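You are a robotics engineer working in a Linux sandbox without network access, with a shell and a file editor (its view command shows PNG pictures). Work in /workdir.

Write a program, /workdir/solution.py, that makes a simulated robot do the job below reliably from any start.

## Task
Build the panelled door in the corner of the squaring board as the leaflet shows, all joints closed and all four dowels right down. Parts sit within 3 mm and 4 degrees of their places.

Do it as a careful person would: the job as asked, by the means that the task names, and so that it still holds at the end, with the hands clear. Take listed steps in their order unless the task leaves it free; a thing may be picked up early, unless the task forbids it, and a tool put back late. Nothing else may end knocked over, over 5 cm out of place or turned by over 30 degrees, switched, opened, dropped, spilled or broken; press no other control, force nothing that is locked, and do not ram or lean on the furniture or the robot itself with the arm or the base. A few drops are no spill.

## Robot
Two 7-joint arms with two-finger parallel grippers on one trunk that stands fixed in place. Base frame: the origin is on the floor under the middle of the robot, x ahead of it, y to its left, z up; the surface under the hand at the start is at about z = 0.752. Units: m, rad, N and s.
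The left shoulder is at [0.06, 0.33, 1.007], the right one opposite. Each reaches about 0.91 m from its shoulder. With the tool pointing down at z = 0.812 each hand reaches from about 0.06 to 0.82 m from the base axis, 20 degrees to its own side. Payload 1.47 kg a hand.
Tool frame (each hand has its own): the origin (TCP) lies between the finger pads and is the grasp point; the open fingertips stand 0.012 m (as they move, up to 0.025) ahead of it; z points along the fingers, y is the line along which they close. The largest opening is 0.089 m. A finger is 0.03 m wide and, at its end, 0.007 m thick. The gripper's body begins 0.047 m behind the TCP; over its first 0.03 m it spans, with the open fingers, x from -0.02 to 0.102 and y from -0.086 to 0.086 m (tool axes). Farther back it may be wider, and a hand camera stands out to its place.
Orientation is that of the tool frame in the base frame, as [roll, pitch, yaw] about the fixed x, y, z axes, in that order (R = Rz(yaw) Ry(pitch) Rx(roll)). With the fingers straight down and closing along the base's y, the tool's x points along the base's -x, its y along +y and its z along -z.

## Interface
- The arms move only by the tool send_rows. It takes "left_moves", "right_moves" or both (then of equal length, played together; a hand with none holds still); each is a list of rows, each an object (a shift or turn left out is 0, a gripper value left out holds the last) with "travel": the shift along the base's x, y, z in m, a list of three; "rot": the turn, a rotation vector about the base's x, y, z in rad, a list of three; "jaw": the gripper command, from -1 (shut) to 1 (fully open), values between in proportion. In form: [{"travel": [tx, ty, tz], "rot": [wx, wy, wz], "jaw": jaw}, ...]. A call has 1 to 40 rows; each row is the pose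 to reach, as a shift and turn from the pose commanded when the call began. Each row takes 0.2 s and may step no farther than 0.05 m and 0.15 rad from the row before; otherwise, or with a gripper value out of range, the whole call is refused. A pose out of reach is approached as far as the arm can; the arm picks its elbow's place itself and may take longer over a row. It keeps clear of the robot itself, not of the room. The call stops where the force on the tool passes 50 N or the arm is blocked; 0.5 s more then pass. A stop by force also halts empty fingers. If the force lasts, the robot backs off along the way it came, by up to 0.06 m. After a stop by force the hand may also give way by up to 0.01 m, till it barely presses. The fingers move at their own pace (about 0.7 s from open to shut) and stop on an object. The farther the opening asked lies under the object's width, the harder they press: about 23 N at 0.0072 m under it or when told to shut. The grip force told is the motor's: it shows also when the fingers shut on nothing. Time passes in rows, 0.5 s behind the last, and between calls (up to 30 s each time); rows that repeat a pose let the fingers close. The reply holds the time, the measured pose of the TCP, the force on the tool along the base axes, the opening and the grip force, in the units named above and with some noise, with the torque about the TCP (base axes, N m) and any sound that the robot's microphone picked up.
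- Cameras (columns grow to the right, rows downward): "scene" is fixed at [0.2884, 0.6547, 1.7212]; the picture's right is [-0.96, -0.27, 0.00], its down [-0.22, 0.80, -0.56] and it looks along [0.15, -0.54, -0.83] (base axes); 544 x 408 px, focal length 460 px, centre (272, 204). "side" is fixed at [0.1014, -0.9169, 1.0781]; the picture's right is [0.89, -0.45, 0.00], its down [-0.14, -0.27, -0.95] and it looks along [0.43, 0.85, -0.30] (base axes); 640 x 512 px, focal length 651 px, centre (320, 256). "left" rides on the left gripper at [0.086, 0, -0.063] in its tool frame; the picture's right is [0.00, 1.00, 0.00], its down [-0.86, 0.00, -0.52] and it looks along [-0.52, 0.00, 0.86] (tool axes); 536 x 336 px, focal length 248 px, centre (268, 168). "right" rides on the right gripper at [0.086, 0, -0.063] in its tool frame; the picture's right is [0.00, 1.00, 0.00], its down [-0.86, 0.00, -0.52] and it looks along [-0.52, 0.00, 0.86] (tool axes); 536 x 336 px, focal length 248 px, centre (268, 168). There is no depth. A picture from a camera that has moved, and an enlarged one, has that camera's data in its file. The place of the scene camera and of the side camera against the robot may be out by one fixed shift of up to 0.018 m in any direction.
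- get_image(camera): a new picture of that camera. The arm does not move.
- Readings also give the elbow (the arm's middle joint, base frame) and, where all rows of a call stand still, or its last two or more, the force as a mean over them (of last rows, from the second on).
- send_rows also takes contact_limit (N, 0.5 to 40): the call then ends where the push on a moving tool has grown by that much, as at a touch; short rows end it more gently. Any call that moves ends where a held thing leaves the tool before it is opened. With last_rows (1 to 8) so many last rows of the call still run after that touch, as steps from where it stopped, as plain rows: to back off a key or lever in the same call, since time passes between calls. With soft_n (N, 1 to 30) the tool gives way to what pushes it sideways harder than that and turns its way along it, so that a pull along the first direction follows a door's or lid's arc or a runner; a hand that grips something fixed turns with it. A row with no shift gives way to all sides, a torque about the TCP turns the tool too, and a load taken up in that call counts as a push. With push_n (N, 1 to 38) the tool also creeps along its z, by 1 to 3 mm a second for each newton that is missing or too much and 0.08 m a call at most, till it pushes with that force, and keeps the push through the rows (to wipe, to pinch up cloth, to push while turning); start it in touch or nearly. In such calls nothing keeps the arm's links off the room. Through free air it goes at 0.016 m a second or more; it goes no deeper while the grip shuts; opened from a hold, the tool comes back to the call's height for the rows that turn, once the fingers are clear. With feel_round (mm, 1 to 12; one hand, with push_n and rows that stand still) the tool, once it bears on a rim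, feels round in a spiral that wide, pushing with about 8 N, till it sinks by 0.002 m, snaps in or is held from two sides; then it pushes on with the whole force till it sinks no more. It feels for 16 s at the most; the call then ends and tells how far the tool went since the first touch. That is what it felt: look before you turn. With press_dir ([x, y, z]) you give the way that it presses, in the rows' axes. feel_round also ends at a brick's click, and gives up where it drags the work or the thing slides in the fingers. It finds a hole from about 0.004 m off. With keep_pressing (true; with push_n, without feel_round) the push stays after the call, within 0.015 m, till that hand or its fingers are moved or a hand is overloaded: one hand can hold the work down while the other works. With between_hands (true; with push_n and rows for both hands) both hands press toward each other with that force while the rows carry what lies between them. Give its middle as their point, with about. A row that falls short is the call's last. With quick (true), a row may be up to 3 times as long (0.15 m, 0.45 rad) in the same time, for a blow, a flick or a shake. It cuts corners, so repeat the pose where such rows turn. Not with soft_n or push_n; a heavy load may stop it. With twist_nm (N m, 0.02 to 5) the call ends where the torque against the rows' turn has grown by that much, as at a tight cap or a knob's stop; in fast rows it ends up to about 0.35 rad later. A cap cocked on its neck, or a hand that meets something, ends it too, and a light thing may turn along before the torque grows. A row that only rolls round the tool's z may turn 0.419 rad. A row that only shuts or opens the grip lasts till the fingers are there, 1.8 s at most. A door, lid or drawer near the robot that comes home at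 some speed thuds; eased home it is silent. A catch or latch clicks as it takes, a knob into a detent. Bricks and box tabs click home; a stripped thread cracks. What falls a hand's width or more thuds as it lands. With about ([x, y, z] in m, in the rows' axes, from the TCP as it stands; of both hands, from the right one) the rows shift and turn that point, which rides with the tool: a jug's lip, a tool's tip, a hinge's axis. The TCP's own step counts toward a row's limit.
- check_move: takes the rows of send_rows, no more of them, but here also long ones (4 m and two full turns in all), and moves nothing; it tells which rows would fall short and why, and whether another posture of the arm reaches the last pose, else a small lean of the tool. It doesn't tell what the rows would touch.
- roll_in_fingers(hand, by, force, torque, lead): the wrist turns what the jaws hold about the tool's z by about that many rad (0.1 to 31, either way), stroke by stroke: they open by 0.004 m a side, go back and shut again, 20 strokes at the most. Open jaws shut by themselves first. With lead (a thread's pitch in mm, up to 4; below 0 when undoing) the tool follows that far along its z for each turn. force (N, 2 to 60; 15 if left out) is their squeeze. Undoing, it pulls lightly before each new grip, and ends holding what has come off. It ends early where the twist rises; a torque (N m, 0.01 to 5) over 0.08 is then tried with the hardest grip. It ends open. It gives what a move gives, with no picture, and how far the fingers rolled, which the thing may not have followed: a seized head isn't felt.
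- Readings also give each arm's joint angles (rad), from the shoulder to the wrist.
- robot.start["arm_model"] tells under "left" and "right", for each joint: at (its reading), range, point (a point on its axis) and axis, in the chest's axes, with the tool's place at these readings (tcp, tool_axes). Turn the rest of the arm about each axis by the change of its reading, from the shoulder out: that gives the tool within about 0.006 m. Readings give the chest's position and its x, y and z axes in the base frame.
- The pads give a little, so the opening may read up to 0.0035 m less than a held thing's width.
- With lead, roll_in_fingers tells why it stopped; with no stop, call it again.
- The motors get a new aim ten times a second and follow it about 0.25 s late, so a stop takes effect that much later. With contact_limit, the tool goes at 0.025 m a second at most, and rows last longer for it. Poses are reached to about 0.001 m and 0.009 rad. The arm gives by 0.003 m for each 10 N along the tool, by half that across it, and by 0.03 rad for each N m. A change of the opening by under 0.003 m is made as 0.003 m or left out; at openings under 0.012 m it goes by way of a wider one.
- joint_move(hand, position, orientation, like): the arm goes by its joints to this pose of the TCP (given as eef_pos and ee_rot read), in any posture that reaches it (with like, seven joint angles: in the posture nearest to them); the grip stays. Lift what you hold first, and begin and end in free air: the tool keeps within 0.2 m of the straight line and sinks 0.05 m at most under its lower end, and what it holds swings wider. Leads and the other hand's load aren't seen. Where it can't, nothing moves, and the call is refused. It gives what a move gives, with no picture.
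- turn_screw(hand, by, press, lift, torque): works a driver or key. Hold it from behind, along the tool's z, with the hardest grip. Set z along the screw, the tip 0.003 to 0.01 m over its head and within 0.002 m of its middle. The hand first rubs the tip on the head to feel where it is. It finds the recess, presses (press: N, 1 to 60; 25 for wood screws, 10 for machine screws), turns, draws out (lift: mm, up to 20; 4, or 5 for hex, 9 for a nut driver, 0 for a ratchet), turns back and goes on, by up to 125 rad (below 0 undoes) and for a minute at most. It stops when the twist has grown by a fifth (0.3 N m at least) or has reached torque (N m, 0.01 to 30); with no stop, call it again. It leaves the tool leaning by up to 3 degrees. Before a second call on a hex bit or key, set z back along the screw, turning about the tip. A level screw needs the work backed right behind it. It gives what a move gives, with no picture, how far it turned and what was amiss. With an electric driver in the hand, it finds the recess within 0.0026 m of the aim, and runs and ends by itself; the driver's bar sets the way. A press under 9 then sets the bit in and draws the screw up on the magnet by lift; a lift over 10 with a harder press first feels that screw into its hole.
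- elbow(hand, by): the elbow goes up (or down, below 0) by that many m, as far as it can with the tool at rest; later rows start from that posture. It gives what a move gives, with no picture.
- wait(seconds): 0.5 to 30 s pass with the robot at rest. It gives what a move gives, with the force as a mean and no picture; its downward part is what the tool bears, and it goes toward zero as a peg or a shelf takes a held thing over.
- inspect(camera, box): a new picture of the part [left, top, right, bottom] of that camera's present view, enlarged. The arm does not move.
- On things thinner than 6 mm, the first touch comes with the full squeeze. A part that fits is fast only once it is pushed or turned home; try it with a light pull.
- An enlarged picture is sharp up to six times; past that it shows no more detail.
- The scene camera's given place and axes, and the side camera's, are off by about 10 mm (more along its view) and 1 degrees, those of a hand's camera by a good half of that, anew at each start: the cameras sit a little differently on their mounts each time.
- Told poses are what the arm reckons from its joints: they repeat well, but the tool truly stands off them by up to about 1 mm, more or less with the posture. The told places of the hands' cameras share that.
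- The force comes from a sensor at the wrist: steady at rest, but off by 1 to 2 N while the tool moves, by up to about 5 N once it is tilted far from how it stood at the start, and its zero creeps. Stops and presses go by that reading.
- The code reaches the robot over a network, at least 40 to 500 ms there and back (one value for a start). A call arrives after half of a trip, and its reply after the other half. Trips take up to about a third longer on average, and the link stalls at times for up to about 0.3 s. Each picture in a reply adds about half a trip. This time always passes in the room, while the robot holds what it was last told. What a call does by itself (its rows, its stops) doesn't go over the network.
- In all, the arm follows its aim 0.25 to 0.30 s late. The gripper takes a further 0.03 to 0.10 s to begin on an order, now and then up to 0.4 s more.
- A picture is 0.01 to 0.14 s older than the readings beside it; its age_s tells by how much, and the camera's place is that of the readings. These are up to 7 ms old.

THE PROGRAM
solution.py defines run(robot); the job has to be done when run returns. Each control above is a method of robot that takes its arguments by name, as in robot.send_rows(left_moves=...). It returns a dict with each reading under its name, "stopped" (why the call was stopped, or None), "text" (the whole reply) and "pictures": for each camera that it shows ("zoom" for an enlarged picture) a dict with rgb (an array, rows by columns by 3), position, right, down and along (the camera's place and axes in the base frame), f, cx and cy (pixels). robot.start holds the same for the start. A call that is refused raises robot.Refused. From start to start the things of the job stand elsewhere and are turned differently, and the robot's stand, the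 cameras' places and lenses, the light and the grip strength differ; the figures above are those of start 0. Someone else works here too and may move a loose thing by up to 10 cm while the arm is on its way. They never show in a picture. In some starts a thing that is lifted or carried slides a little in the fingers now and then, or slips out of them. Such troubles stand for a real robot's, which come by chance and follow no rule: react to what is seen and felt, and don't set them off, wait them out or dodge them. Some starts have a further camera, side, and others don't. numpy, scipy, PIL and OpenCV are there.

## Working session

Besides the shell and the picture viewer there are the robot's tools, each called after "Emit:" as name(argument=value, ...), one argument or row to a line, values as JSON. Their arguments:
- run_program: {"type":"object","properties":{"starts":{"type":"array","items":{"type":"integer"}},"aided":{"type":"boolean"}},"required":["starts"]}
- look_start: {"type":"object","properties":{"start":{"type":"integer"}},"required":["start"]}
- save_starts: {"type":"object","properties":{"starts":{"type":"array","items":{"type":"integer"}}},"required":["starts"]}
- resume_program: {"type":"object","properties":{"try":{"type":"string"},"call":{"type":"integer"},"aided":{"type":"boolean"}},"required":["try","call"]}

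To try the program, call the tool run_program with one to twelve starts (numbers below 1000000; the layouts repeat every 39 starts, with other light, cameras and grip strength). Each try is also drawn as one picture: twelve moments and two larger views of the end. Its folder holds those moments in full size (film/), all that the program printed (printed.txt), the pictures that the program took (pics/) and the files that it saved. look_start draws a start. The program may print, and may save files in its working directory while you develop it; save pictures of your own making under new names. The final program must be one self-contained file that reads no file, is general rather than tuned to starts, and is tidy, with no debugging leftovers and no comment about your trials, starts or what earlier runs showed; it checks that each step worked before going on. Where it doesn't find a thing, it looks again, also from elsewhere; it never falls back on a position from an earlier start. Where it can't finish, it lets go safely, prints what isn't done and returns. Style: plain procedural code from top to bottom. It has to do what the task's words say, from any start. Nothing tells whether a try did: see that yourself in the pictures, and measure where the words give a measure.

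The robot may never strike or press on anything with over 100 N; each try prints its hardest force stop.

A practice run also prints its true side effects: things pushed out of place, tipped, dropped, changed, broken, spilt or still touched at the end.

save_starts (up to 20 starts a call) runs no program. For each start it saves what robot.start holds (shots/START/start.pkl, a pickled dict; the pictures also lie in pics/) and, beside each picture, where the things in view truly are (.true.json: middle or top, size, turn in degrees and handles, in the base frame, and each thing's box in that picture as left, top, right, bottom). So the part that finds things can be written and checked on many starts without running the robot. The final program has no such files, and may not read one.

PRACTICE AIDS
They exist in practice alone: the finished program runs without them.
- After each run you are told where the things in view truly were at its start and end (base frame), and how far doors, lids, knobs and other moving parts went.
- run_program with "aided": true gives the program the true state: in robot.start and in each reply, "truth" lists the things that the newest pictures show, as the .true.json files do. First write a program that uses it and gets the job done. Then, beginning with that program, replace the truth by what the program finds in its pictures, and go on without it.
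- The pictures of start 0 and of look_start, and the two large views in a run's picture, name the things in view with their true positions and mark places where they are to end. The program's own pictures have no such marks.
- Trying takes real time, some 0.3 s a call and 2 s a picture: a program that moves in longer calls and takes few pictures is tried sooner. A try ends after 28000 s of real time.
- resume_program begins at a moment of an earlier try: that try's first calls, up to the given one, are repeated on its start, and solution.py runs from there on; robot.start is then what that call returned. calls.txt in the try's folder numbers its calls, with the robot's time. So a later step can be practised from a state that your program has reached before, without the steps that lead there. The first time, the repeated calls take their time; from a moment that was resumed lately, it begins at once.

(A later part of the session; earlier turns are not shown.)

Emit:
run_program(
  starts=[81,86,92],
  aided=false,
)

```text
start 81: the program ran to its end; ended at 1339 s after 830 calls; force stops 0; side effects: none; picture: runs/031_start81/film.png
truly, at the start (base frame, m): door stile middle [0.598, 0.122, 0.75], turned -2.0 degrees; end rail middle [0.487, 0.367, 0.75], turned 33.0 degrees; short muntin middle [0.656, -0.327, 0.75], turned -86.0 degrees; raised panel middle [0.565, -0.34, 0.75], turned -90.0 degrees; raised panel middle [0.478, -0.332, 0.75], turned 105.0 degrees; door stile middle [0.6, 0.192, 0.75], turned 0.0 degrees; end rail middle [0.657, 0.398, 0.75], turned 89.0 degrees; short muntin middle [0.691, -0.55, 0.75], turned 73.0 degrees; raised panel middle [0.597, -0.445, 0.75], turned -173.0 degrees; raised panel middle [0.461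, -0.488, 0.75], turned -82.0 degrees; lock rail middle [0.737, -0.381, 0.75], turned -162.0 degrees; walnut dowel middle [0.748, 0.32, 0.771], turned -96.0 degrees; walnut dowel middle [0.792, 0.316, 0.771], turned -96.0 degrees; walnut dowel middle [0.743, 0.276, 0.771], turned -96.0 degrees; walnut dowel middle [0.787, 0.272, 0.771], turned -96.0 degrees
truly, at the end (base frame, m): door stile middle [0.726, -0.1, 0.762], turned -90.0 degrees; end rail middle [0.646, 0.025, 0.762], turned -90.0 degrees; short muntin middle [0.647, -0.037, 0.762], turned 90.0 degrees; raised panel middle [0.684, -0.162, 0.762], turned 90.0 degrees; raised panel middle [0.684, -0.037, 0.762], turned -90.0 degrees; door stile middle [0.565, -0.099, 0.762], turned 90.0 degrees; end rail middle [0.645, -0.224, 0.762], turned 90.0 degrees; short muntin middle [0.647, -0.162, 0.762], turned -90.0 degrees; raised panel middle [0.609, -0.037, 0.762], turned -90.0 degrees; raised panel middle [0.609, -0.162, 0.762], turned 90.0 degrees; lock rail middle [0.645, -0.1, 0.762], turned -90.0 degrees; walnut dowel middle [0.57, 0.025, 0.777], turned -118.0 degrees; walnut dowel middle [0.721, 0.025, 0.777], turned -120.0 degrees; walnut dowel middle [0.57, -0.225, 0.777], turned 141.0 degrees; walnut dowel middle [0.721, -0.225, 0.777], turned -116.0 degrees

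start 86: the program ran to its end; ended at 1185 s after 694 calls; force stops 0; side effects: none; picture: runs/031_start86/film.png
truly, at the start (base frame, m): door stile middle [0.565, 0.115, 0.75], turned -2.0 degrees; end rail middle [0.523, 0.28, 0.75], turned -88.0 degrees; short muntin middle [0.648, -0.349, 0.75], turned -87.0 degrees; raised panel middle [0.575, -0.344, 0.75], turned -93.0 degrees; raised panel middle [0.461, -0.375, 0.75], turned 100.0 degrees; door stile middle [0.571, 0.202, 0.75], turned 2.0 degrees; end rail middle [0.549, 0.419, 0.75], turned -47.0 degrees; short muntin middle [0.799, -0.4, 0.75], turned 0.0 degrees; raised panel middle [0.569, -0.463, 0.75], turned -94.0 degrees; raised panel middle [0.534, -0.574, 0.75], turned 174.0 degrees; lock rail middle [0.703, -0.368, 0.75], turned -1.0 degrees; walnut dowel middle [0.67, 0.332, 0.771], turned -84.0 degrees; walnut dowel middle [0.714, 0.337, 0.771], turned -84.0 degrees; walnut dowel middle [0.675, 0.289, 0.771], turned -84.0 degrees; walnut dowel middle [0.719, 0.293, 0.771], turned -84.0 degrees
truly, at the end (base frame, m): door stile middle [0.726, -0.1, 0.762], turned -90.0 degrees; end rail middle [0.646, 0.025, 0.762], turned -90.0 degrees; short muntin middle [0.645, -0.037, 0.762], turned 90.0 degrees; raised panel middle [0.683, -0.037, 0.762], turned -90.0 degrees; raised panel middle [0.684, -0.162, 0.762], turned -90.0 degrees; door stile middle [0.565, -0.099, 0.762], turned 90.0 degrees; end rail middle [0.645, -0.224, 0.762], turned 90.0 degrees; short muntin middle [0.646, -0.162, 0.762], turned 90.0 degrees; raised panel middle [0.608, -0.037, 0.762], turned 90.0 degrees; raised panel middle [0.608, -0.162, 0.762], turned -90.0 degrees; lock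 rail middle [0.645, -0.099, 0.762], turned 90.0 degrees; walnut dowel middle [0.57, 0.026, 0.777], turned -120.0 degrees; walnut dowel middle [0.721, 0.025, 0.777], turned -116.0 degrees; walnut dowel middle [0.569, -0.225, 0.777], turned -150.0 degrees; walnut dowel middle [0.722, -0.225, 0.777], turned 150.0 degrees

start 92: the program ran to its end; ended at 1040 s after 695 calls; force stops 0; side effects: none; picture: runs/031_start92/film.png
truly, at the start (base frame, m): door stile middle [0.635, 0.164, 0.75], turned -6.0 degrees; end rail middle [0.519, 0.326, 0.75], turned -91.0 degrees; short muntin middle [0.642, -0.299, 0.75], turned -84.0 degrees; raised panel middle [0.559, -0.328, 0.75], turned -96.0 degrees; raised panel middle [0.472, -0.289, 0.75], turned 94.0 degrees; door stile middle [0.649, 0.237, 0.75], turned -179.0 degrees; end rail middle [0.486, 0.496, 0.75], turned -34.0 degrees; short muntin middle [0.642, -0.431, 0.75], turned -90.0 degrees; raised panel middle [0.541, -0.469, 0.75], turned -75.0 degrees; raised panel middle [0.442, -0.496, 0.75], turned -73.0 degrees; lock rail middle [0.716, -0.379, 0.75], turned -173.0 degrees; walnut dowel middle [0.705, 0.381, 0.771], turned -75.0 degrees; walnut dowel middle [0.748, 0.392, 0.771], turned -75.0 degrees; walnut dowel middle [0.716, 0.338, 0.771], turned -75.0 degrees; walnut dowel middle [0.759, 0.349, 0.771], turned -75.0 degrees; peg holder middle [0.732, 0.365, 0.752], turned -75.0 degrees
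truly, at the end (base frame, m): door stile middle [0.726, -0.05, 0.762], turned -90.0 degrees; end rail middle [0.646, 0.075, 0.762], turned -90.0 degrees; short muntin middle [0.646, 0.013, 0.762], turned 90.0 degrees; raised panel middle [0.684, -0.112, 0.762], turned -90.0 degrees; raised panel middle [0.684, 0.013, 0.762], turned 90.0 degrees; door stile middle [0.565, -0.05, 0.762], turned 90.0 degrees; end rail middle [0.645, -0.174, 0.762], turned 90.0 degrees; short muntin middle [0.646, -0.112, 0.762], turned 90.0 degrees; raised panel middle [0.608, 0.012, 0.762], turned 90.0 degrees; raised panel middle [0.608, -0.112, 0.762], turned 89.0 degrees; lock rail middle [0.645, -0.05, 0.762], turned -90.0 degrees; walnut dowel middle [0.721, -0.175, 0.777], turned 155.0 degrees; walnut dowel middle [0.721, 0.075, 0.777], turned -116.0 degrees; walnut dowel middle [0.569, -0.175, 0.777], turned -117.0 degrees; walnut dowel middle [0.57, 0.076, 0.777], turned -117.0 degrees
```

```bash
cd /workdir; for s in 81 86 92; do echo == $s; cat runs/031_start$s/printed.txt; done; ls runs/031_start81 runs/031_start81/film; cat dev/door.py; head -20 runs/031_start81/calls.txt
```

```text
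== 81
== 86
== 92
runs/031_start81:
calls.txt
film
film.png
pics
printed.txt
solution.py

runs/031_start81/film:
00_0s.png
01_35s.png
02_70s.png
03_139s.png
04_215s.png
05_303s.png
06_474s.png
07_654s.png
08_850s.png
09_994s.png
10_1163s.png
11_1339s.png
# true door state (board frame, mm) at pictures: door.py run [from-call]
exec(open('/workdir/dev/sh.py').read().split("if __name__")[0])
S=load(sys.argv[1]);last=None
for n,s in S.items():
    if n<int(sys.argv[2]): continue
    state['things']=s['things']
    row=[]
    for q in s['truth']:
        if q['name'] in('door stile','end rail'):
            u,v=board_place(frame(*q['centre']))
            if -.02<u<.3 and -.02<v<.3: row.append('%s(%.0f %.0f %s)'%(q['name'][-5:-3],u*1e3,v*1e3,q['yaw']))
    row=sorted(row)
    if row!=last and len(row)>=4: print(n,*row);last=row
1 4.4 s joint_move
2 5.5 s send_rows
3 9.6 s joint_move
4 10.7 s send_rows
5 11.9 s wait
6 12.1 s get_image
7 14.8 s joint_move
8 16.7 s send_rows
9 17.9 s wait
10 18.1 s get_image
11 20.2 s joint_move
12 21.3 s send_rows
13 22.5 s wait
14 22.7 s get_image
15 25.7 s joint_move
16 27.5 s send_rows
17 28.7 s wait
18 28.9 s get_image
19 34.8 s joint_move
20 35.9 s send_rows
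```

View /workdir/runs/031_start81/film.png

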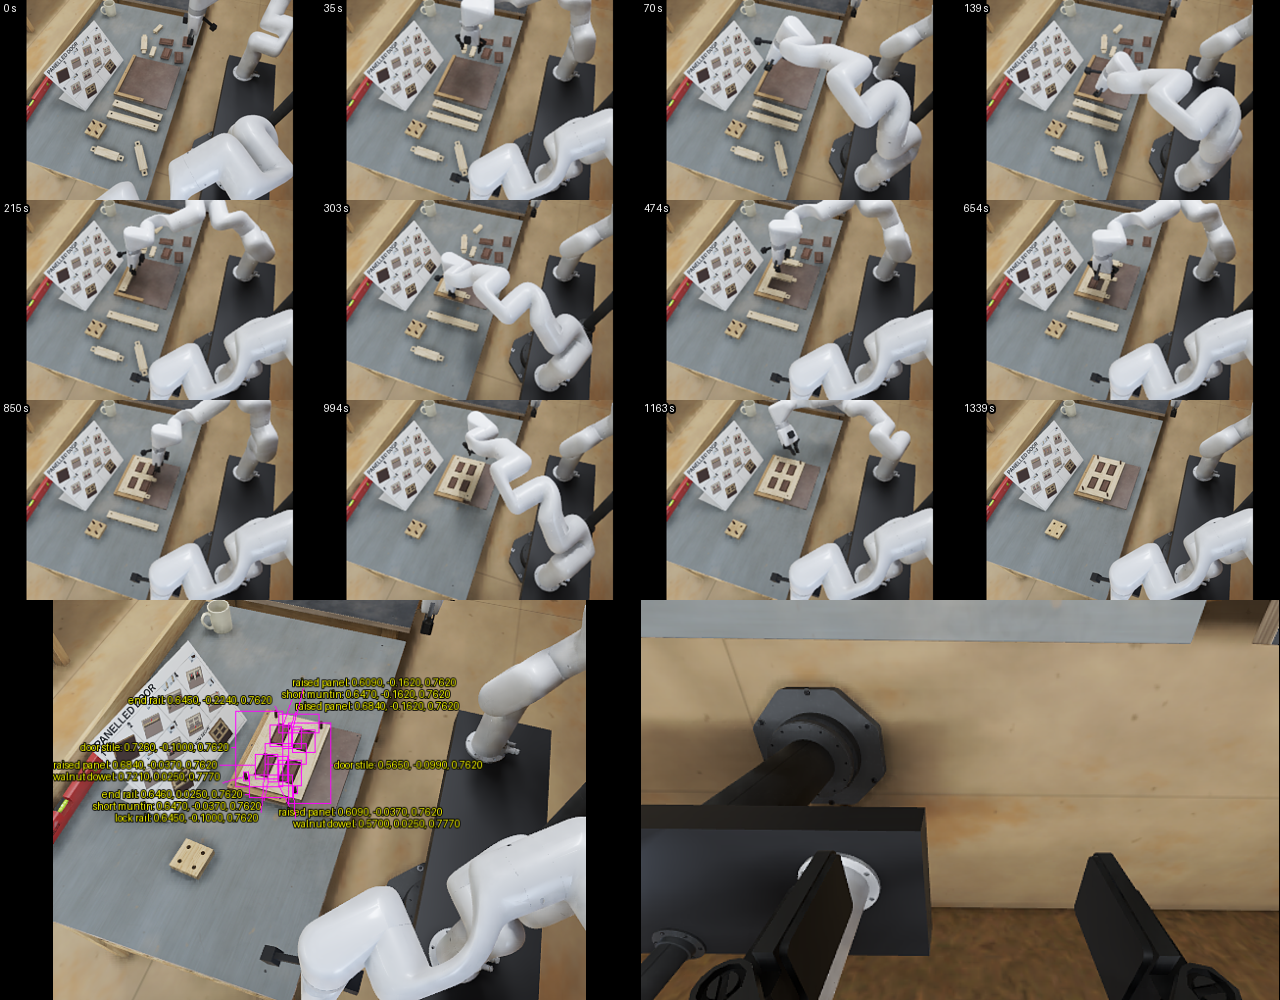

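```bash
cd /workdir && ls dev pics | head -80; ls runs | head -20; find . -iname '*leaf*' | head
```

```text
dev:
ba0.pkl
ba0.py
base0.py
base1.py
cal.pkl
cb.py
conv.py
dl.sh
door.py
dt.py
ed.py
fa.py
fb.py
fd.py
fit0.py
layouts.pkl
lg.sh
m0.py
mont.py
objs.pkl
ok.py
ortho.py
ov.sh
pt.py
sh.py
slide.py
src_019
src_026
src_031pre
t1.py
tail.py
v015.py
v026.py
vt.py
vt1.py
vt2.py
vt3.py

pics:
m0.png
m1.png
m2.png
002_start0
003_start0
004_start0
005_start0
006_start0
007_start0
008_start0
009_start0
010_start0
011_start0
012_start1
012_start10
012_start11
012_start13
012_start2
012_start3
012_start4
012_start5
012_start6
012_start7
```

```bash
cd /workdir && cat dev/ok.py; ls -la runs/002_start0 runs/002_start0/pics runs/003_start0/pics | head -60
```

```text
# judge runs from the last truth in shots (aided runs only): ok.py 026
import glob,sys,pickle,numpy as np
for d in sorted(glob.glob('/workdir/runs/%s_start*'%sys.argv[1])):
    print(d.split('/')[-1],open(d+'/printed.txt').read()[:200].replace('\n',' | '))
runs/002_start0:
total 992
drwxr-xr-x  4 agent agent   4096 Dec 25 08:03 .
drwxr-xr-x 89 agent agent   4096 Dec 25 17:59 ..
-rw-r--r--  1 agent agent    144 Jan  1  1970 calls.txt
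drwxr-xr-x  2 agent agent   4096 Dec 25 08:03 film
-rw-r--r--  1 agent agent 980128 Jan  1  1970 film.png
drwxr-xr-x  2 agent agent   4096 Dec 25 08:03 pics
-rw-r--r--  1 agent agent   5517 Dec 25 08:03 printed.txt
-rw-r--r--  1 agent agent    703 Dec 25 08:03 solution.py

runs/002_start0/pics:
total 5084
drwxr-xr-x 2 agent agent   4096 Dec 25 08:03 .
drwxr-xr-x 4 agent agent   4096 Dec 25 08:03 ..
-rw-r--r-- 1 agent agent    194 Jan  1  1970 000_left.json
-rw-r--r-- 1 agent agent 204876 Jan  1  1970 000_left.png
-rw-r--r-- 1 agent agent    196 Jan  1  1970 000_right.json
-rw-r--r-- 1 agent agent 289225 Jan  1  1970 000_right.png
-rw-r--r-- 1 agent agent    198 Jan  1  1970 000_scene.json
-rw-r--r-- 1 agent agent 326666 Jan  1  1970 000_scene.png
-rw-r--r-- 1 agent agent    199 Jan  1  1970 000_side.json
-rw-r--r-- 1 agent agent 493779 Jan  1  1970 000_side.png
-rw-r--r-- 1 agent agent    200 Jan  1  1970 001_zoom.json
-rw-r--r-- 1 agent agent 485578 Jan  1  1970 001_zoom.png
-rw-r--r-- 1 agent agent    201 Jan  1  1970 002_zoom.json
-rw-r--r-- 1 agent agent 450606 Jan  1  1970 002_zoom.png
-rw-r--r-- 1 agent agent    201 Jan  1  1970 003_zoom.json
-rw-r--r-- 1 agent agent 432268 Jan  1  1970 003_zoom.png
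-rw-r--r-- 1 agent agent    201 Jan  1  1970 004_zoom.json
-rw-r--r-- 1 agent agent 463562 Jan  1  1970 004_zoom.png
-rw-r--r-- 1 agent agent    201 Jan  1  1970 005_zoom.json
-rw-r--r-- 1 agent agent 433452 Jan  1  1970 005_zoom.png
-rw-r--r-- 1 agent agent    201 Jan  1  1970 006_zoom.json
-rw-r--r-- 1 agent agent 385763 Jan  1  1970 006_zoom.png
-rw-r--r-- 1 agent agent    201 Jan  1  1970 007_zoom.json
-rw-r--r-- 1 agent agent 396443 Jan  1  1970 007_zoom.png
-rw-r--r-- 1 agent agent    200 Jan  1  1970 008_zoom.json
-rw-r--r-- 1 agent agent 427268 Jan  1  1970 008_zoom.png
-rw-r--r-- 1 agent agent    198 Jan  1  1970 009_zoom.json
-rw-r--r-- 1 agent agent 323726 Jan  1  1970 009_zoom.png

runs/003_start0/pics:
total 3804
drwxr-xr-x 2 agent agent   4096 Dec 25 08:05 .
drwxr-xr-x 4 agent agent   4096 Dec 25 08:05 ..
-rw-r--r-- 1 agent agent    194 Jan  1  1970 000_left.json
-rw-r--r-- 1 agent agent 204876 Jan  1  1970 000_left.png
-rw-r--r-- 1 agent agent    196 Jan  1  1970 000_right.json
-rw-r--r-- 1 agent agent 289225 Jan  1  1970 000_right.png
-rw-r--r-- 1 agent agent    198 Jan  1  1970 000_scene.json
-rw-r--r-- 1 agent agent 326666 Jan  1  1970 000_scene.png
-rw-r--r-- 1 agent agent    199 Jan  1  1970 000_side.json
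-rw-r--r-- 1 agent agent 493779 Jan  1  1970 000_side.png
-rw-r--r-- 1 agent agent    203 Jan  1  1970 001_zoom.json
-rw-r--r-- 1 agent agent 405837 Jan  1  1970 001_zoom.png
-rw-r--r-- 1 agent agent    202 Jan  1  1970 002_zoom.json
-rw-r--r-- 1 agent agent 426901 Jan  1  1970 002_zoom.png
-rw-r--r-- 1 agent agent    201 Jan  1  1970 003_zoom.json
-rw-r--r-- 1 agent agent 456763 Jan  1  1970 003_zoom.png
```

```bash
cd /workdir && python - <<'EOF'
from PIL import Image
import glob
fs=sorted(glob.glob('runs/003_start0/pics/*zoom.png'))+sorted(glob.glob('runs/002_start0/pics/*zoom.png'))
ims=[Image.open(f).convert('RGB').resize((300,220)) for f in fs]
W=5;H=(len(ims)+W-1)//W
m=Image.new('RGB',(W*300,H*220))
for i,im in enumerate(ims): m.paste(im,((i%W)*300,(i//W)*220))
m.save('/tmp/a.png');print(fs)
EOF
```

```text
['runs/003_start0/pics/001_zoom.png', 'runs/003_start0/pics/002_zoom.png', 'runs/003_start0/pics/003_zoom.png', 'runs/003_start0/pics/004_zoom.png', 'runs/003_start0/pics/005_zoom.png', 'runs/003_start0/pics/006_zoom.png', 'runs/002_start0/pics/001_zoom.png', 'runs/002_start0/pics/002_zoom.png', 'runs/002_start0/pics/003_zoom.png', 'runs/002_start0/pics/004_zoom.png', 'runs/002_start0/pics/005_zoom.png', 'runs/002_start0/pics/006_zoom.png', 'runs/002_start0/pics/007_zoom.png', 'runs/002_start0/pics/008_zoom.png', 'runs/002_start0/pics/009_zoom.png']
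```

View /tmp/a.png

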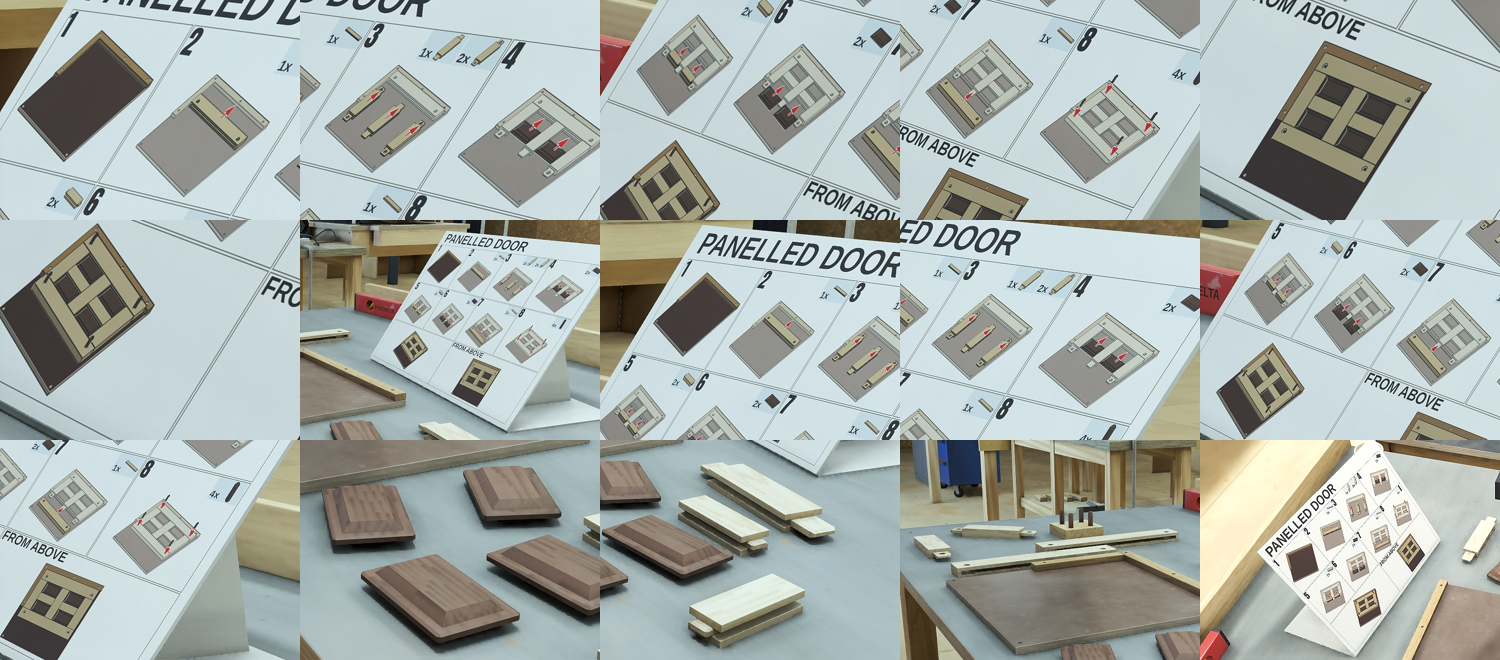

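Emit:
run_program(
  starts=[20,21,22,23,24,25,26,27,28,29,30,31],
  aided=false,
)

```text
start 20: the program ran to its end; ended at 1230 s after 687 calls; force stops 0; side effects: none; picture: runs/032_start20/film.png
truly, at the start (base frame, m): door stile middle [0.517, 0.159, 0.75], turned 3.0 degrees; end rail middle [0.475, 0.308, 0.75], turned -93.0 degrees; short muntin middle [0.589, -0.546, 0.75], turned 178.0 degrees; raised panel middle [0.551, -0.306, 0.75], turned 94.0 degrees; raised panel middle [0.439, -0.302, 0.75], turned -76.0 degrees; door stile middle [0.605, 0.233, 0.75], turned -2.0 degrees; end rail middle [0.461, 0.479, 0.75], turned 60.0 degrees; short muntin middle [0.679, -0.271, 0.75], turned 155.0 degrees; raised panel middle [0.547, -0.423, 0.75], turned -84.0 degrees; raised panel middle [0.404, -0.47, 0.75], turned -171.0 degrees; lock rail middle [0.769, -0.431, 0.75], turned -173.0 degrees; walnut dowel middle [0.634, 0.382, 0.771], turned -88.0 degrees; walnut dowel middle [0.678, 0.383, 0.771], turned -88.0 degrees; walnut dowel middle [0.636, 0.338, 0.771], turned -88.0 degrees; walnut dowel middle [0.68, 0.339, 0.771], turned -88.0 degrees; peg holder middle [0.657, 0.36, 0.752], turned -88.0 degrees
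truly, at the end (base frame, m): door stile middle [0.515, -0.049, 0.762], turned 90.0 degrees; end rail middle [0.596, 0.075, 0.762], turned -90.0 degrees; short muntin middle [0.596, -0.112, 0.762], turned -90.0 degrees; raised panel middle [0.634, -0.112, 0.762], turned -90.0 degrees; raised panel middle [0.634, 0.013, 0.762], turned 90.0 degrees; door stile middle [0.676, -0.05, 0.762], turned -90.0 degrees; end rail middle [0.595, -0.174, 0.762], turned 90.0 degrees; short muntin middle [0.595, 0.013, 0.762], turned -90.0 degrees; raised panel middle [0.557, 0.013, 0.762], turned 90.0 degrees; raised panel middle [0.558, -0.112, 0.762], turned -90.0 degrees; lock rail middle [0.595, -0.05, 0.762], turned -90.0 degrees; walnut dowel middle [0.519, 0.075, 0.777], turned -119.0 degrees; walnut dowel middle [0.671, 0.075, 0.777], turned -120.0 degrees; walnut dowel middle [0.52, -0.175, 0.777], turned -152.0 degrees; walnut dowel middle [0.671, -0.175, 0.777], turned -120.0 degrees; peg holder middle [0.655, 0.36, 0.752], turned -88.0 degrees

start 21: the program ran to its end; ended at 1098 s after 696 calls; force stops 0; side effects: none; picture: runs/032_start21/film.png
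truly, at the start (base frame, m): door stile middle [0.61, 0.18, 0.75], turned 3.0 degrees; end rail middle [0.513, 0.359, 0.75], turned -75.0 degrees; short muntin middle [0.64, -0.287, 0.75], turned -89.0 degrees; raised panel middle [0.573, -0.277, 0.75], turned -83.0 degrees; raised panel middle [0.464, -0.314, 0.75], turned -78.0 degrees; door stile middle [0.792, 0.431, 0.75], turned 90.0 degrees; end rail middle [0.537, 0.461, 0.75], turned 88.0 degrees; short muntin middle [0.895, -0.353, 0.75], turned -8.0 degrees; raised panel middle [0.605, -0.46, 0.75], turned 62.0 degrees; raised panel middle [0.499, -0.433, 0.75], turned 96.0 degrees; lock rail middle [0.696, -0.331, 0.75], turned 0.0 degrees; walnut dowel middle [0.678, 0.404, 0.771], turned -83.0 degrees; walnut dowel middle [0.722, 0.409, 0.771], turned -83.0 degrees; walnut dowel middle [0.683, 0.36, 0.771], turned -83.0 degrees; walnut dowel middle [0.727, 0.365, 0.771], turned -83.0 degrees; peg holder middle [0.702, 0.385, 0.752], turned -83.0 degrees
truly, at the end (base frame, m): door stile middle [0.726, -0.05, 0.762], turned -90.0 degrees; end rail middle [0.646, 0.075, 0.762], turned -90.0 degrees; short muntin middle [0.646, 0.013, 0.762], turned -90.0 degrees; raised panel middle [0.608, 0.012, 0.762], turned 90.0 degrees; raised panel middle [0.684, 0.012, 0.762], turned 90.0 degrees; door stile middle [0.565, -0.049, 0.762], turned 90.0 degrees; end rail middle [0.645, -0.174, 0.762], turned 90.0 degrees; short muntin middle [0.647, -0.112, 0.762], turned 90.0 degrees; raised panel middle [0.608, -0.112, 0.762], turned 90.0 degrees; raised panel middle [0.684, -0.112, 0.762], turned -90.0 degrees; lock rail middle [0.645, -0.049, 0.762], turned 90.0 degrees; walnut dowel middle [0.721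, 0.075, 0.777], turned -117.0 degrees; walnut dowel middle [0.721, -0.175, 0.777], turned 152.0 degrees; walnut dowel middle [0.57, -0.174, 0.777], turned -112.0 degrees; walnut dowel middle [0.569, 0.075, 0.777], turned -118.0 degrees

start 22: the program ran to its end; ended at 1252 s after 700 calls; force stops 0; side effects: none; picture: runs/032_start22/film.png
truly, at the start (base frame, m): door stile middle [0.616, 0.221, 0.75], turned 174.0 degrees; end rail middle [0.459, 0.365, 0.75], turned -92.0 degrees; short muntin middle [0.678, -0.261, 0.75], turned -99.0 degrees; raised panel middle [0.504, -0.254, 0.75], turned -91.0 degrees; raised panel middle [0.403, -0.227, 0.75], turned -85.0 degrees; door stile middle [0.59, 0.298, 0.75], turned 2.0 degrees; end rail middle [0.457, 0.452, 0.75], turned -86.0 degrees; short muntin middle [0.602, -0.36, 0.75], turned -64.0 degrees; raised panel middle [0.516, -0.4, 0.75], turned -94.0 degrees; raised panel middle [0.419, -0.388, 0.75], turned 115.0 degrees; lock rail middle [0.787, -0.27, 0.75], turned 12.0 degrees; walnut dowel middle [0.642, 0.44, 0.771], turned -81.0 degrees; walnut dowel middle [0.685, 0.447, 0.771], turned -81.0 degrees; walnut dowel middle [0.649, 0.396, 0.771], turned -81.0 degrees; walnut dowel middle [0.693, 0.404, 0.771], turned -81.0 degrees
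truly, at the end (base frame, m): door stile middle [0.676, 0.0, 0.762], turned -90.0 degrees; end rail middle [0.595, 0.125, 0.762], turned -90.0 degrees; short muntin middle [0.596, 0.063, 0.762], turned -90.0 degrees; raised panel middle [0.634, -0.062, 0.762], turned -90.0 degrees; raised panel middle [0.633, 0.063, 0.762], turned -90.0 degrees; door stile middle [0.515, 0.001, 0.762], turned 90.0 degrees; end rail middle [0.595, -0.124, 0.762], turned 90.0 degrees; short muntin middle [0.595, -0.062, 0.762], turned 90.0 degrees; raised panel middle [0.557, -0.062, 0.762], turned 90.0 degrees; raised panel middle [0.558, 0.063, 0.762], turned -90.0 degrees; lock rail middle [0.595, 0.001, 0.762], turned 90.0 degrees; walnut dowel middle [0.519, 0.126, 0.777], turned -119.0 degrees; walnut dowel middle [0.671, 0.125, 0.777], turned -117.0 degrees; walnut dowel middle [0.52, -0.124, 0.777], turned -120.0 degrees; walnut dowel middle [0.671, -0.125, 0.777], turned -119.0 degrees; peg holder middle [0.666, 0.421, 0.752], turned -80.0 degrees

start 23: the program ran to its end; ended at 1120 s after 703 calls; force stops 0; side effects: none; picture: runs/032_start23/film.png
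truly, at the start (base frame, m): door stile middle [0.682, 0.353, 0.75], turned 59.0 degrees; end rail middle [0.388, 0.186, 0.75], turned 85.0 degrees; short muntin middle [0.604, -0.234, 0.75], turned 80.0 degrees; raised panel middle [0.369, -0.287, 0.75], turned -66.0 degrees; raised panel middle [0.254, -0.31, 0.75], turned -98.0 degrees; door stile middle [0.389, 0.26, 0.75], turned 4.0 degrees; end rail middle [0.426, 0.489, 0.75], turned 104.0 degrees; short muntin middle [0.561, -0.393, 0.75], turned 30.0 degrees; raised panel middle [0.383, -0.419, 0.75], turned -93.0 degrees; raised panel middle [0.282, -0.514, 0.75], turned 130.0 degrees; lock rail middle [0.461, -0.318, 0.75], turned -6.0 degrees; walnut dowel middle [0.416, 0.386, 0.771], turned -91.0 degrees; walnut dowel middle [0.46, 0.385, 0.771], turned -91.0 degrees; walnut dowel middle [0.415, 0.342, 0.771], turned -91.0 degrees; walnut dowel middle [0.459, 0.341, 0.771], turned -91.0 degrees; peg holder middle [0.437, 0.364, 0.752], turned -91.0 degrees
truly, at the end (base frame, m): door stile middle [0.365, -0.049, 0.762], turned 90.0 degrees; end rail middle [0.445, 0.075, 0.762], turned -90.0 degrees; short muntin middle [0.445, 0.013, 0.762], turned 90.0 degrees; raised panel middle [0.484, 0.013, 0.762], turned 90.0 degrees; raised panel middle [0.484, -0.112, 0.762], turned -90.0 degrees; door stile middle [0.526, -0.05, 0.762], turned -90.0 degrees; end rail middle [0.445, -0.174, 0.762], turned 90.0 degrees; short muntin middle [0.445, -0.112, 0.762], turned 90.0 degrees; raised panel middle [0.407, 0.013, 0.762], turned 90.0 degrees; raised panel middle [0.407, -0.112, 0.762], turned -91.0 degrees; lock rail middle [0.445, -0.05, 0.762], turned -90.0 degrees; walnut dowel middle [0.37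, 0.076, 0.777], turned -121.0 degrees; walnut dowel middle [0.521, 0.075, 0.777], turned -117.0 degrees; walnut dowel middle [0.369, -0.174, 0.777], turned -150.0 degrees; walnut dowel middle [0.521, -0.175, 0.777], turned -153.0 degrees; peg holder middle [0.435, 0.364, 0.752], turned -92.0 degrees

start 24: the program ran to its end; ended at 1124 s after 732 calls; force stops 0; side effects: none; picture: runs/032_start24/film.png
truly, at the start (base frame, m): door stile middle [0.55, 0.22, 0.75], turned 0.0 degrees; end rail middle [0.479, 0.364, 0.75], turned -96.0 degrees; short muntin middle [0.644, -0.269, 0.75], turned 22.0 degrees; raised panel middle [0.49, -0.283, 0.75], turned -158.0 degrees; raised panel middle [0.413, -0.186, 0.75], turned 2.0 degrees; door stile middle [0.581, 0.29, 0.75], turned -2.0 degrees; end rail middle [0.49, 0.526, 0.75], turned 39.0 degrees; short muntin middle [0.588, -0.375, 0.75], turned -101.0 degrees; raised panel middle [0.488, -0.422, 0.75], turned 108.0 degrees; raised panel middle [0.402, -0.407, 0.75], turned 91.0 degrees; lock rail middle [0.733, -0.353, 0.75], turned -100.0 degrees; walnut dowel middle [0.704, 0.454, 0.771], turned -102.0 degrees; walnut dowel middle [0.747, 0.445, 0.771], turned -102.0 degrees; walnut dowel middle [0.694, 0.411, 0.771], turned -102.0 degrees; walnut dowel middle [0.737, 0.402, 0.771], turned -102.0 degrees
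truly, at the end (base frame, m): door stile middle [0.676, 0.0, 0.762], turned -90.0 degrees; end rail middle [0.595, 0.125, 0.762], turned -90.0 degrees; short muntin middle [0.597, 0.063, 0.762], turned 90.0 degrees; raised panel middle [0.634, 0.062, 0.762], turned -90.0 degrees; raised panel middle [0.558, -0.062, 0.762], turned 90.0 degrees; door stile middle [0.515, 0.001, 0.762], turned 90.0 degrees; end rail middle [0.595, -0.124, 0.762], turned 90.0 degrees; short muntin middle [0.596, -0.062, 0.762], turned -90.0 degrees; raised panel middle [0.634, -0.062, 0.762], turned -90.0 degrees; raised panel middle [0.559, 0.063, 0.762], turned -90.0 degrees; lock rail middle [0.595, 0.001, 0.762], turned -90.0 degrees; walnut dowel middle [0.52, 0.125, 0.777], turned -150.0 degrees; walnut dowel middle [0.671, 0.125, 0.777], turned -153.0 degrees; walnut dowel middle [0.52, -0.124, 0.777], turned -120.0 degrees; walnut dowel middle [0.671, -0.124, 0.777], turned -118.0 degrees

start 25: the program ran to its end; ended at 1200 s after 733 calls; force stops 0; side effects: none; picture: runs/032_start25/film.png
truly, at the start (base frame, m): door stile middle [0.568, 0.265, 0.75], turned -4.0 degrees; end rail middle [0.513, 0.41, 0.75], turned -95.0 degrees; short muntin middle [0.75, -0.289, 0.75], turned 130.0 degrees; raised panel middle [0.573, -0.188, 0.75], turned -4.0 degrees; raised panel middle [0.475, -0.2, 0.75], turned -90.0 degrees; door stile middle [0.577, 0.346, 0.75], turned 0.0 degrees; end rail middle [0.679, 0.556, 0.75], turned -103.0 degrees; short muntin middle [0.675, -0.443, 0.75], turned -152.0 degrees; raised panel middle [0.624, -0.287, 0.75], turned 167.0 degrees; raised panel middle [0.515, -0.348, 0.75], turned -92.0 degrees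; lock rail middle [0.736, -0.156, 0.75], turned 85.0 degrees; walnut dowel middle [0.761, 0.401, 0.771], turned -91.0 degrees; walnut dowel middle [0.805, 0.401, 0.771], turned -91.0 degrees; walnut dowel middle [0.761, 0.357, 0.771], turned -91.0 degrees; walnut dowel middle [0.805, 0.357, 0.771], turned -91.0 degrees
truly, at the end (base frame, m): door stile middle [0.726, 0.05, 0.762], turned -90.0 degrees; end rail middle [0.646, 0.175, 0.762], turned -90.0 degrees; short muntin middle [0.647, 0.113, 0.762], turned -90.0 degrees; raised panel middle [0.684, 0.112, 0.762], turned 90.0 degrees; raised panel middle [0.684, -0.013, 0.762], turned -90.0 degrees; door stile middle [0.565, 0.051, 0.762], turned 90.0 degrees; end rail middle [0.645, -0.074, 0.762], turned 90.0 degrees; short muntin middle [0.647, -0.012, 0.762], turned -90.0 degrees; raised panel middle [0.609, 0.112, 0.762], turned -90.0 degrees; raised panel middle [0.608, -0.012, 0.762], turned -90.0 degrees; lock rail middle [0.645, 0.05, 0.762], turned 90.0 degrees; walnut dowel middle [0.57, 0.175, 0.777], turned -117.0 degrees; walnut dowel middle [0.721, 0.175, 0.777], turned -88.0 degrees; walnut dowel middle [0.57, -0.075, 0.777], turned -119.0 degrees; walnut dowel middle [0.721, -0.075, 0.777], turned -117.0 degrees

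start 26: the program ran to its end; ended at 1271 s after 696 calls; force stops 0; side effects: none; picture: runs/032_start26/film.png
truly, at the start (base frame, m): door stile middle [0.604, 0.173, 0.75], turned -2.0 degrees; end rail middle [0.529, 0.322, 0.75], turned -91.0 degrees; short muntin middle [0.635, -0.504, 0.75], turned 177.0 degrees; raised panel middle [0.623, -0.289, 0.75], turned -91.0 degrees; raised panel middle [0.471, -0.308, 0.75], turned 83.0 degrees; door stile middle [0.586, 0.249, 0.75], turned -4.0 degrees; end rail middle [0.519, 0.47, 0.75], turned 130.0 degrees; short muntin middle [0.823, -0.282, 0.75], turned 100.0 degrees; raised panel middle [0.586, -0.417, 0.75], turned -153.0 degrees; raised panel middle [0.509, -0.539, 0.75], turned 95.0 degrees; lock rail middle [0.713, -0.314, 0.75], turned 14.0 degrees; walnut dowel middle [0.666, 0.4, 0.771], turned -65.0 degrees; walnut dowel middle [0.706, 0.419, 0.771], turned -65.0 degrees; walnut dowel middle [0.685, 0.36, 0.771], turned -65.0 degrees; walnut dowel middle [0.725, 0.379, 0.771], turned -65.0 degrees
truly, at the end (base frame, m): door stile middle [0.726, -0.05, 0.762], turned -90.0 degrees; end rail middle [0.646, 0.075, 0.762], turned -90.0 degrees; short muntin middle [0.646, 0.013, 0.762], turned -90.0 degrees; raised panel middle [0.684, -0.113, 0.762], turned -90.0 degrees; raised panel middle [0.683, 0.012, 0.762], turned 90.0 degrees; door stile middle [0.565, -0.05, 0.762], turned 90.0 degrees; end rail middle [0.645, -0.174, 0.762], turned 90.0 degrees; short muntin middle [0.646, -0.112, 0.762], turned -90.0 degrees; raised panel middle [0.607, 0.012, 0.762], turned -90.0 degrees; raised panel middle [0.608, -0.112, 0.762], turned -90.0 degrees; lock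 rail middle [0.645, -0.05, 0.762], turned 90.0 degrees; walnut dowel middle [0.721, -0.175, 0.777], turned 151.0 degrees; walnut dowel middle [0.721, 0.076, 0.777], turned -117.0 degrees; walnut dowel middle [0.57, -0.174, 0.777], turned -90.0 degrees; walnut dowel middle [0.57, 0.075, 0.777], turned -120.0 degrees

start 27: the program ran to its end; ended at 1014 s after 696 calls; force stops 0; side effects: none; picture: runs/032_start27/film.png
truly, at the start (base frame, m): door stile middle [0.553, 0.12, 0.75], turned -5.0 degrees; end rail middle [0.515, 0.315, 0.75], turned -90.0 degrees; short muntin middle [0.672, -0.313, 0.75], turned -100.0 degrees; raised panel middle [0.509, -0.346, 0.75], turned -106.0 degrees; raised panel middle [0.41, -0.325, 0.75], turned -96.0 degrees; door stile middle [0.632, 0.206, 0.75], turned 0.0 degrees; end rail middle [0.516, 0.395, 0.75], turned 80.0 degrees; short muntin middle [0.624, -0.445, 0.75], turned -108.0 degrees; raised panel middle [0.511, -0.571, 0.75], turned -106.0 degrees; raised panel middle [0.408, -0.542, 0.75], turned -104.0 degrees; lock rail middle [0.774, -0.463, 0.75], turned 8.0 degrees; walnut dowel middle [0.657, 0.337, 0.771], turned -69.0 degrees; walnut dowel middle [0.698, 0.353, 0.771], turned -69.0 degrees; walnut dowel middle [0.673, 0.296, 0.771], turned -69.0 degrees; walnut dowel middle [0.714, 0.312, 0.771], turned -69.0 degrees; leaflet middle [0.858, -0.099, 0.873], turned -85.0 degrees
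truly, at the end (base frame, m): door stile middle [0.676, -0.1, 0.762], turned -90.0 degrees; end rail middle [0.596, 0.025, 0.762], turned -90.0 degrees; short muntin middle [0.596, -0.037, 0.762], turned -90.0 degrees; raised panel middle [0.634, -0.162, 0.762], turned -90.0 degrees; raised panel middle [0.634, -0.037, 0.762], turned -90.0 degrees; door stile middle [0.515, -0.099, 0.762], turned 90.0 degrees; end rail middle [0.595, -0.224, 0.762], turned 90.0 degrees; short muntin middle [0.596, -0.162, 0.762], turned -90.0 degrees; raised panel middle [0.558, -0.162, 0.762], turned 89.0 degrees; raised panel middle [0.558, -0.038, 0.762], turned 90.0 degrees; lock rail middle [0.595, -0.099, 0.762], turned 90.0 degrees; walnut dowel middle [0.671, -0.225, 0.777], turned -91.0 degrees; walnut dowel middle [0.671, 0.026, 0.777], turned -117.0 degrees; walnut dowel middle [0.52, -0.224, 0.777], turned -90.0 degrees; walnut dowel middle [0.52, 0.026, 0.777], turned -120.0 degrees

start 28: the program ran to its end; ended at 1217 s after 760 calls; force stops 0; side effects: none; picture: runs/032_start28/film.png
truly, at the start (base frame, m): door stile middle [0.55, 0.115, 0.75], turned -2.0 degrees; end rail middle [0.494, 0.265, 0.75], turned -92.0 degrees; short muntin middle [0.602, -0.327, 0.75], turned -90.0 degrees; raised panel middle [0.531, -0.332, 0.75], turned -96.0 degrees; raised panel middle [0.438, -0.333, 0.75], turned -102.0 degrees; door stile middle [0.64, 0.201, 0.75], turned 1.0 degrees; end rail middle [0.51, 0.4, 0.75], turned -121.0 degrees; short muntin middle [0.522, -0.572, 0.75], turned -75.0 degrees; raised panel middle [0.604, -0.452, 0.75], turned 176.0 degrees; raised panel middle [0.439, -0.47, 0.75], turned -78.0 degrees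; lock rail middle [0.763, -0.396, 0.75], turned 24.0 degrees; walnut dowel middle [0.667, 0.357, 0.771], turned -89.0 degrees; walnut dowel middle [0.711, 0.358, 0.771], turned -89.0 degrees; walnut dowel middle [0.668, 0.313, 0.771], turned -89.0 degrees; walnut dowel middle [0.712, 0.314, 0.771], turned -89.0 degrees; peg holder middle [0.689, 0.336, 0.752], turned -89.0 degrees
truly, at the end (base frame, m): door stile middle [0.676, -0.1, 0.762], turned -90.0 degrees; end rail middle [0.596, 0.025, 0.762], turned -90.0 degrees; short muntin middle [0.597, -0.037, 0.762], turned -90.0 degrees; raised panel middle [0.634, -0.162, 0.762], turned -90.0 degrees; raised panel middle [0.634, -0.037, 0.762], turned -90.0 degrees; door stile middle [0.515, -0.099, 0.762], turned 90.0 degrees; end rail middle [0.595, -0.224, 0.762], turned 90.0 degrees; short muntin middle [0.596, -0.162, 0.762], turned 90.0 degrees; raised panel middle [0.558, -0.037, 0.762], turned -90.0 degrees; raised panel middle [0.558, -0.162, 0.762], turned 90.0 degrees; lock rail middle [0.595, -0.099, 0.762], turned 90.0 degrees; walnut dowel middle [0.52, 0.025, 0.777], turned -120.0 degrees; walnut dowel middle [0.672, 0.025, 0.777], turned -117.0 degrees; walnut dowel middle [0.52, -0.225, 0.777], turned -150.0 degrees; walnut dowel middle [0.671, -0.225, 0.777], turned -117.0 degrees

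start 29: the program ran to its end; ended at 1184 s after 739 calls; force stops 0; side effects: none; picture: runs/032_start29/film.png
truly, at the start (base frame, m): door stile middle [0.534, 0.176, 0.75], turned 177.0 degrees; end rail middle [0.484, 0.344, 0.75], turned -82.0 degrees; short muntin middle [0.654, -0.279, 0.75], turned 107.0 degrees; raised panel middle [0.474, -0.301, 0.75], turned -84.0 degrees; raised panel middle [0.387, -0.286, 0.75], turned -83.0 degrees; door stile middle [0.57, 0.248, 0.75], turned 1.0 degrees; end rail middle [0.514, 0.494, 0.75], turned -52.0 degrees; short muntin middle [0.71, -0.473, 0.75], turned 146.0 degrees; raised panel middle [0.651, -0.378, 0.75], turned 177.0 degrees; raised panel middle [0.457, -0.465, 0.75], turned -58.0 degrees; lock rail middle [0.784, -0.325, 0.75], turned 14.0 degrees; walnut dowel middle [0.615, 0.363, 0.771], turned -93.0 degrees; walnut dowel middle [0.659, 0.361, 0.771], turned -93.0 degrees; walnut dowel middle [0.613, 0.319, 0.771], turned -93.0 degrees; walnut dowel middle [0.657, 0.317, 0.771], turned -93.0 degrees; peg holder middle [0.636, 0.34, 0.752], turned -93.0 degrees
truly, at the end (base frame, m): door stile middle [0.676, -0.05, 0.762], turned -90.0 degrees; end rail middle [0.596, 0.075, 0.762], turned -90.0 degrees; short muntin middle [0.596, 0.013, 0.762], turned -90.0 degrees; raised panel middle [0.634, -0.112, 0.762], turned 90.0 degrees; raised panel middle [0.634, 0.012, 0.762], turned -90.0 degrees; door stile middle [0.515, -0.049, 0.762], turned 90.0 degrees; end rail middle [0.595, -0.174, 0.762], turned 90.0 degrees; short muntin middle [0.597, -0.112, 0.762], turned -90.0 degrees; raised panel middle [0.559, 0.012, 0.762], turned -90.0 degrees; raised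 panel middle [0.559, -0.112, 0.762], turned 90.0 degrees; lock rail middle [0.595, -0.049, 0.762], turned 90.0 degrees; walnut dowel middle [0.671, 0.075, 0.777], turned -116.0 degrees; walnut dowel middle [0.519, -0.174, 0.777], turned -149.0 degrees; walnut dowel middle [0.671, -0.175, 0.777], turned -121.0 degrees; peg holder middle [0.635, 0.34, 0.752], turned -92.0 degrees

start 30: the program ran to its end; ended at 494 s after 325 calls; force stops 0; side effects: none; picture: runs/032_start30/film.png
truly, at the start (base frame, m): door stile middle [0.762, 0.177, 0.75], turned 0.0 degrees; end rail middle [0.585, 0.314, 0.75], turned -90.0 degrees; short muntin middle [0.808, -0.25, 0.75], turned -168.0 degrees; raised panel middle [0.661, -0.278, 0.75], turned -5.0 degrees; raised panel middle [0.51, -0.313, 0.75], turned 37.0 degrees; door stile middle [0.627, 0.238, 0.75], turned 1.0 degrees; end rail middle [0.544, 0.475, 0.75], turned -15.0 degrees; short muntin middle [0.654, -0.5, 0.75], turned -141.0 degrees; raised panel middle [0.625, -0.378, 0.75], turned 92.0 degrees; raised panel middle [0.505, -0.492, 0.75], turned -103.0 degrees; lock rail middle [0.767, -0.427, 0.75], turned -160.0 degrees; walnut dowel middle [0.67, 0.43, 0.771], turned -108.0 degrees; walnut dowel middle [0.711, 0.417, 0.771], turned -108.0 degrees; walnut dowel middle [0.656, 0.388, 0.771], turned -108.0 degrees; walnut dowel middle [0.698, 0.375, 0.771], turned -108.0 degrees; peg holder middle [0.684, 0.403, 0.752], turned -108.0 degrees
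truly, at the end (base frame, m): door stile middle [0.762, 0.177, 0.75], turned 0.0 degrees; end rail middle [0.585, 0.314, 0.75], turned -90.0 degrees; short muntin middle [0.808, -0.25, 0.75], turned -168.0 degrees; raised panel middle [0.661, -0.278, 0.75], turned -5.0 degrees; raised panel middle [0.51, -0.313, 0.75], turned 37.0 degrees; door stile middle [0.776, -0.063, 0.762], turned -90.0 degrees; end rail middle [0.544, 0.475, 0.75], turned -15.0 degrees; short muntin middle [0.654, -0.5, 0.75], turned -141.0 degrees; raised panel middle [0.625, -0.378, 0.75], turned 92.0 degrees; raised panel middle [0.505, -0.492, 0.75], turned -103.0 degrees; lock rail middle [0.767, -0.427, 0.75], turned -160.0 degrees; walnut dowel middle [0.67, 0.43, 0.771], turned -108.0 degrees; walnut dowel middle [0.711, 0.417, 0.771], turned -108.0 degrees; walnut dowel middle [0.656, 0.388, 0.771], turned -108.0 degrees; walnut dowel middle [0.698, 0.375, 0.771], turned -108.0 degrees
Stopped: the first stile does not go into its place. Not done: the first stile, the left rail, the right rail, the lock rail, the far left panel, the far right panel, the left muntin, the right muntin, the near left panel, the near right panel, the second stile, the near right dowel, the far right dowel, the near left dowel, the far left dowel.

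start 31: the program ran to its end; ended at 1433 s after 896 calls; force stops 0; side effects: none; picture: runs/032_start31/film.png
truly, at the start (base frame, m): door stile middle [0.541, 0.218, 0.75], turned 4.0 degrees; end rail middle [0.428, 0.518, 0.75], turned 23.0 degrees; short muntin middle [0.731, -0.262, 0.75], turned -20.0 degrees; raised panel middle [0.503, -0.239, 0.75], turned -84.0 degrees; raised panel middle [0.41, -0.253, 0.75], turned -98.0 degrees; door stile middle [0.563, 0.306, 0.75], turned 2.0 degrees; end rail middle [0.533, 0.472, 0.75], turned 10.0 degrees; short muntin middle [0.6, -0.373, 0.75], turned -93.0 degrees; raised panel middle [0.519, -0.395, 0.75], turned -101.0 degrees; raised panel middle [0.402, -0.43, 0.75], turned -64.0 degrees; lock rail middle [0.691, -0.448, 0.75], turned 161.0 degrees; walnut dowel middle [0.652, 0.427, 0.771], turned -90.0 degrees; walnut dowel middle [0.696, 0.427, 0.771], turned -90.0 degrees; walnut dowel middle [0.652, 0.383, 0.771], turned -90.0 degrees; walnut dowel middle [0.696, 0.383, 0.771], turned -90.0 degrees
truly, at the end (base frame, m): door stile middle [0.676, 0.0, 0.762], turned -90.0 degrees; end rail middle [0.595, -0.124, 0.762], turned 90.0 degrees; short muntin middle [0.596, 0.063, 0.762], turned 90.0 degrees; raised panel middle [0.634, 0.063, 0.762], turned -90.0 degrees; raised panel middle [0.634, -0.062, 0.762], turned -90.0 degrees; door stile middle [0.515, 0.001, 0.762], turned 90.0 degrees; end rail middle [0.596, 0.125, 0.762], turned -90.0 degrees; short muntin middle [0.596, -0.062, 0.762], turned 90.0 degrees; raised panel middle [0.558, 0.062, 0.762], turned -90.0 degrees; raised panel middle [0.558, -0.062, 0.762], turned 89.0 degrees; lock rail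 middle [0.595, 0.0, 0.762], turned 90.0 degrees; walnut dowel middle [0.52, 0.125, 0.777], turned -120.0 degrees; walnut dowel middle [0.671, 0.125, 0.777], turned -117.0 degrees; walnut dowel middle [0.519, -0.125, 0.777], turned -127.0 degrees; walnut dowel middle [0.671, -0.125, 0.777], turned -105.0 degrees; peg holder middle [0.672, 0.405, 0.752], turned -90.0 degrees
```

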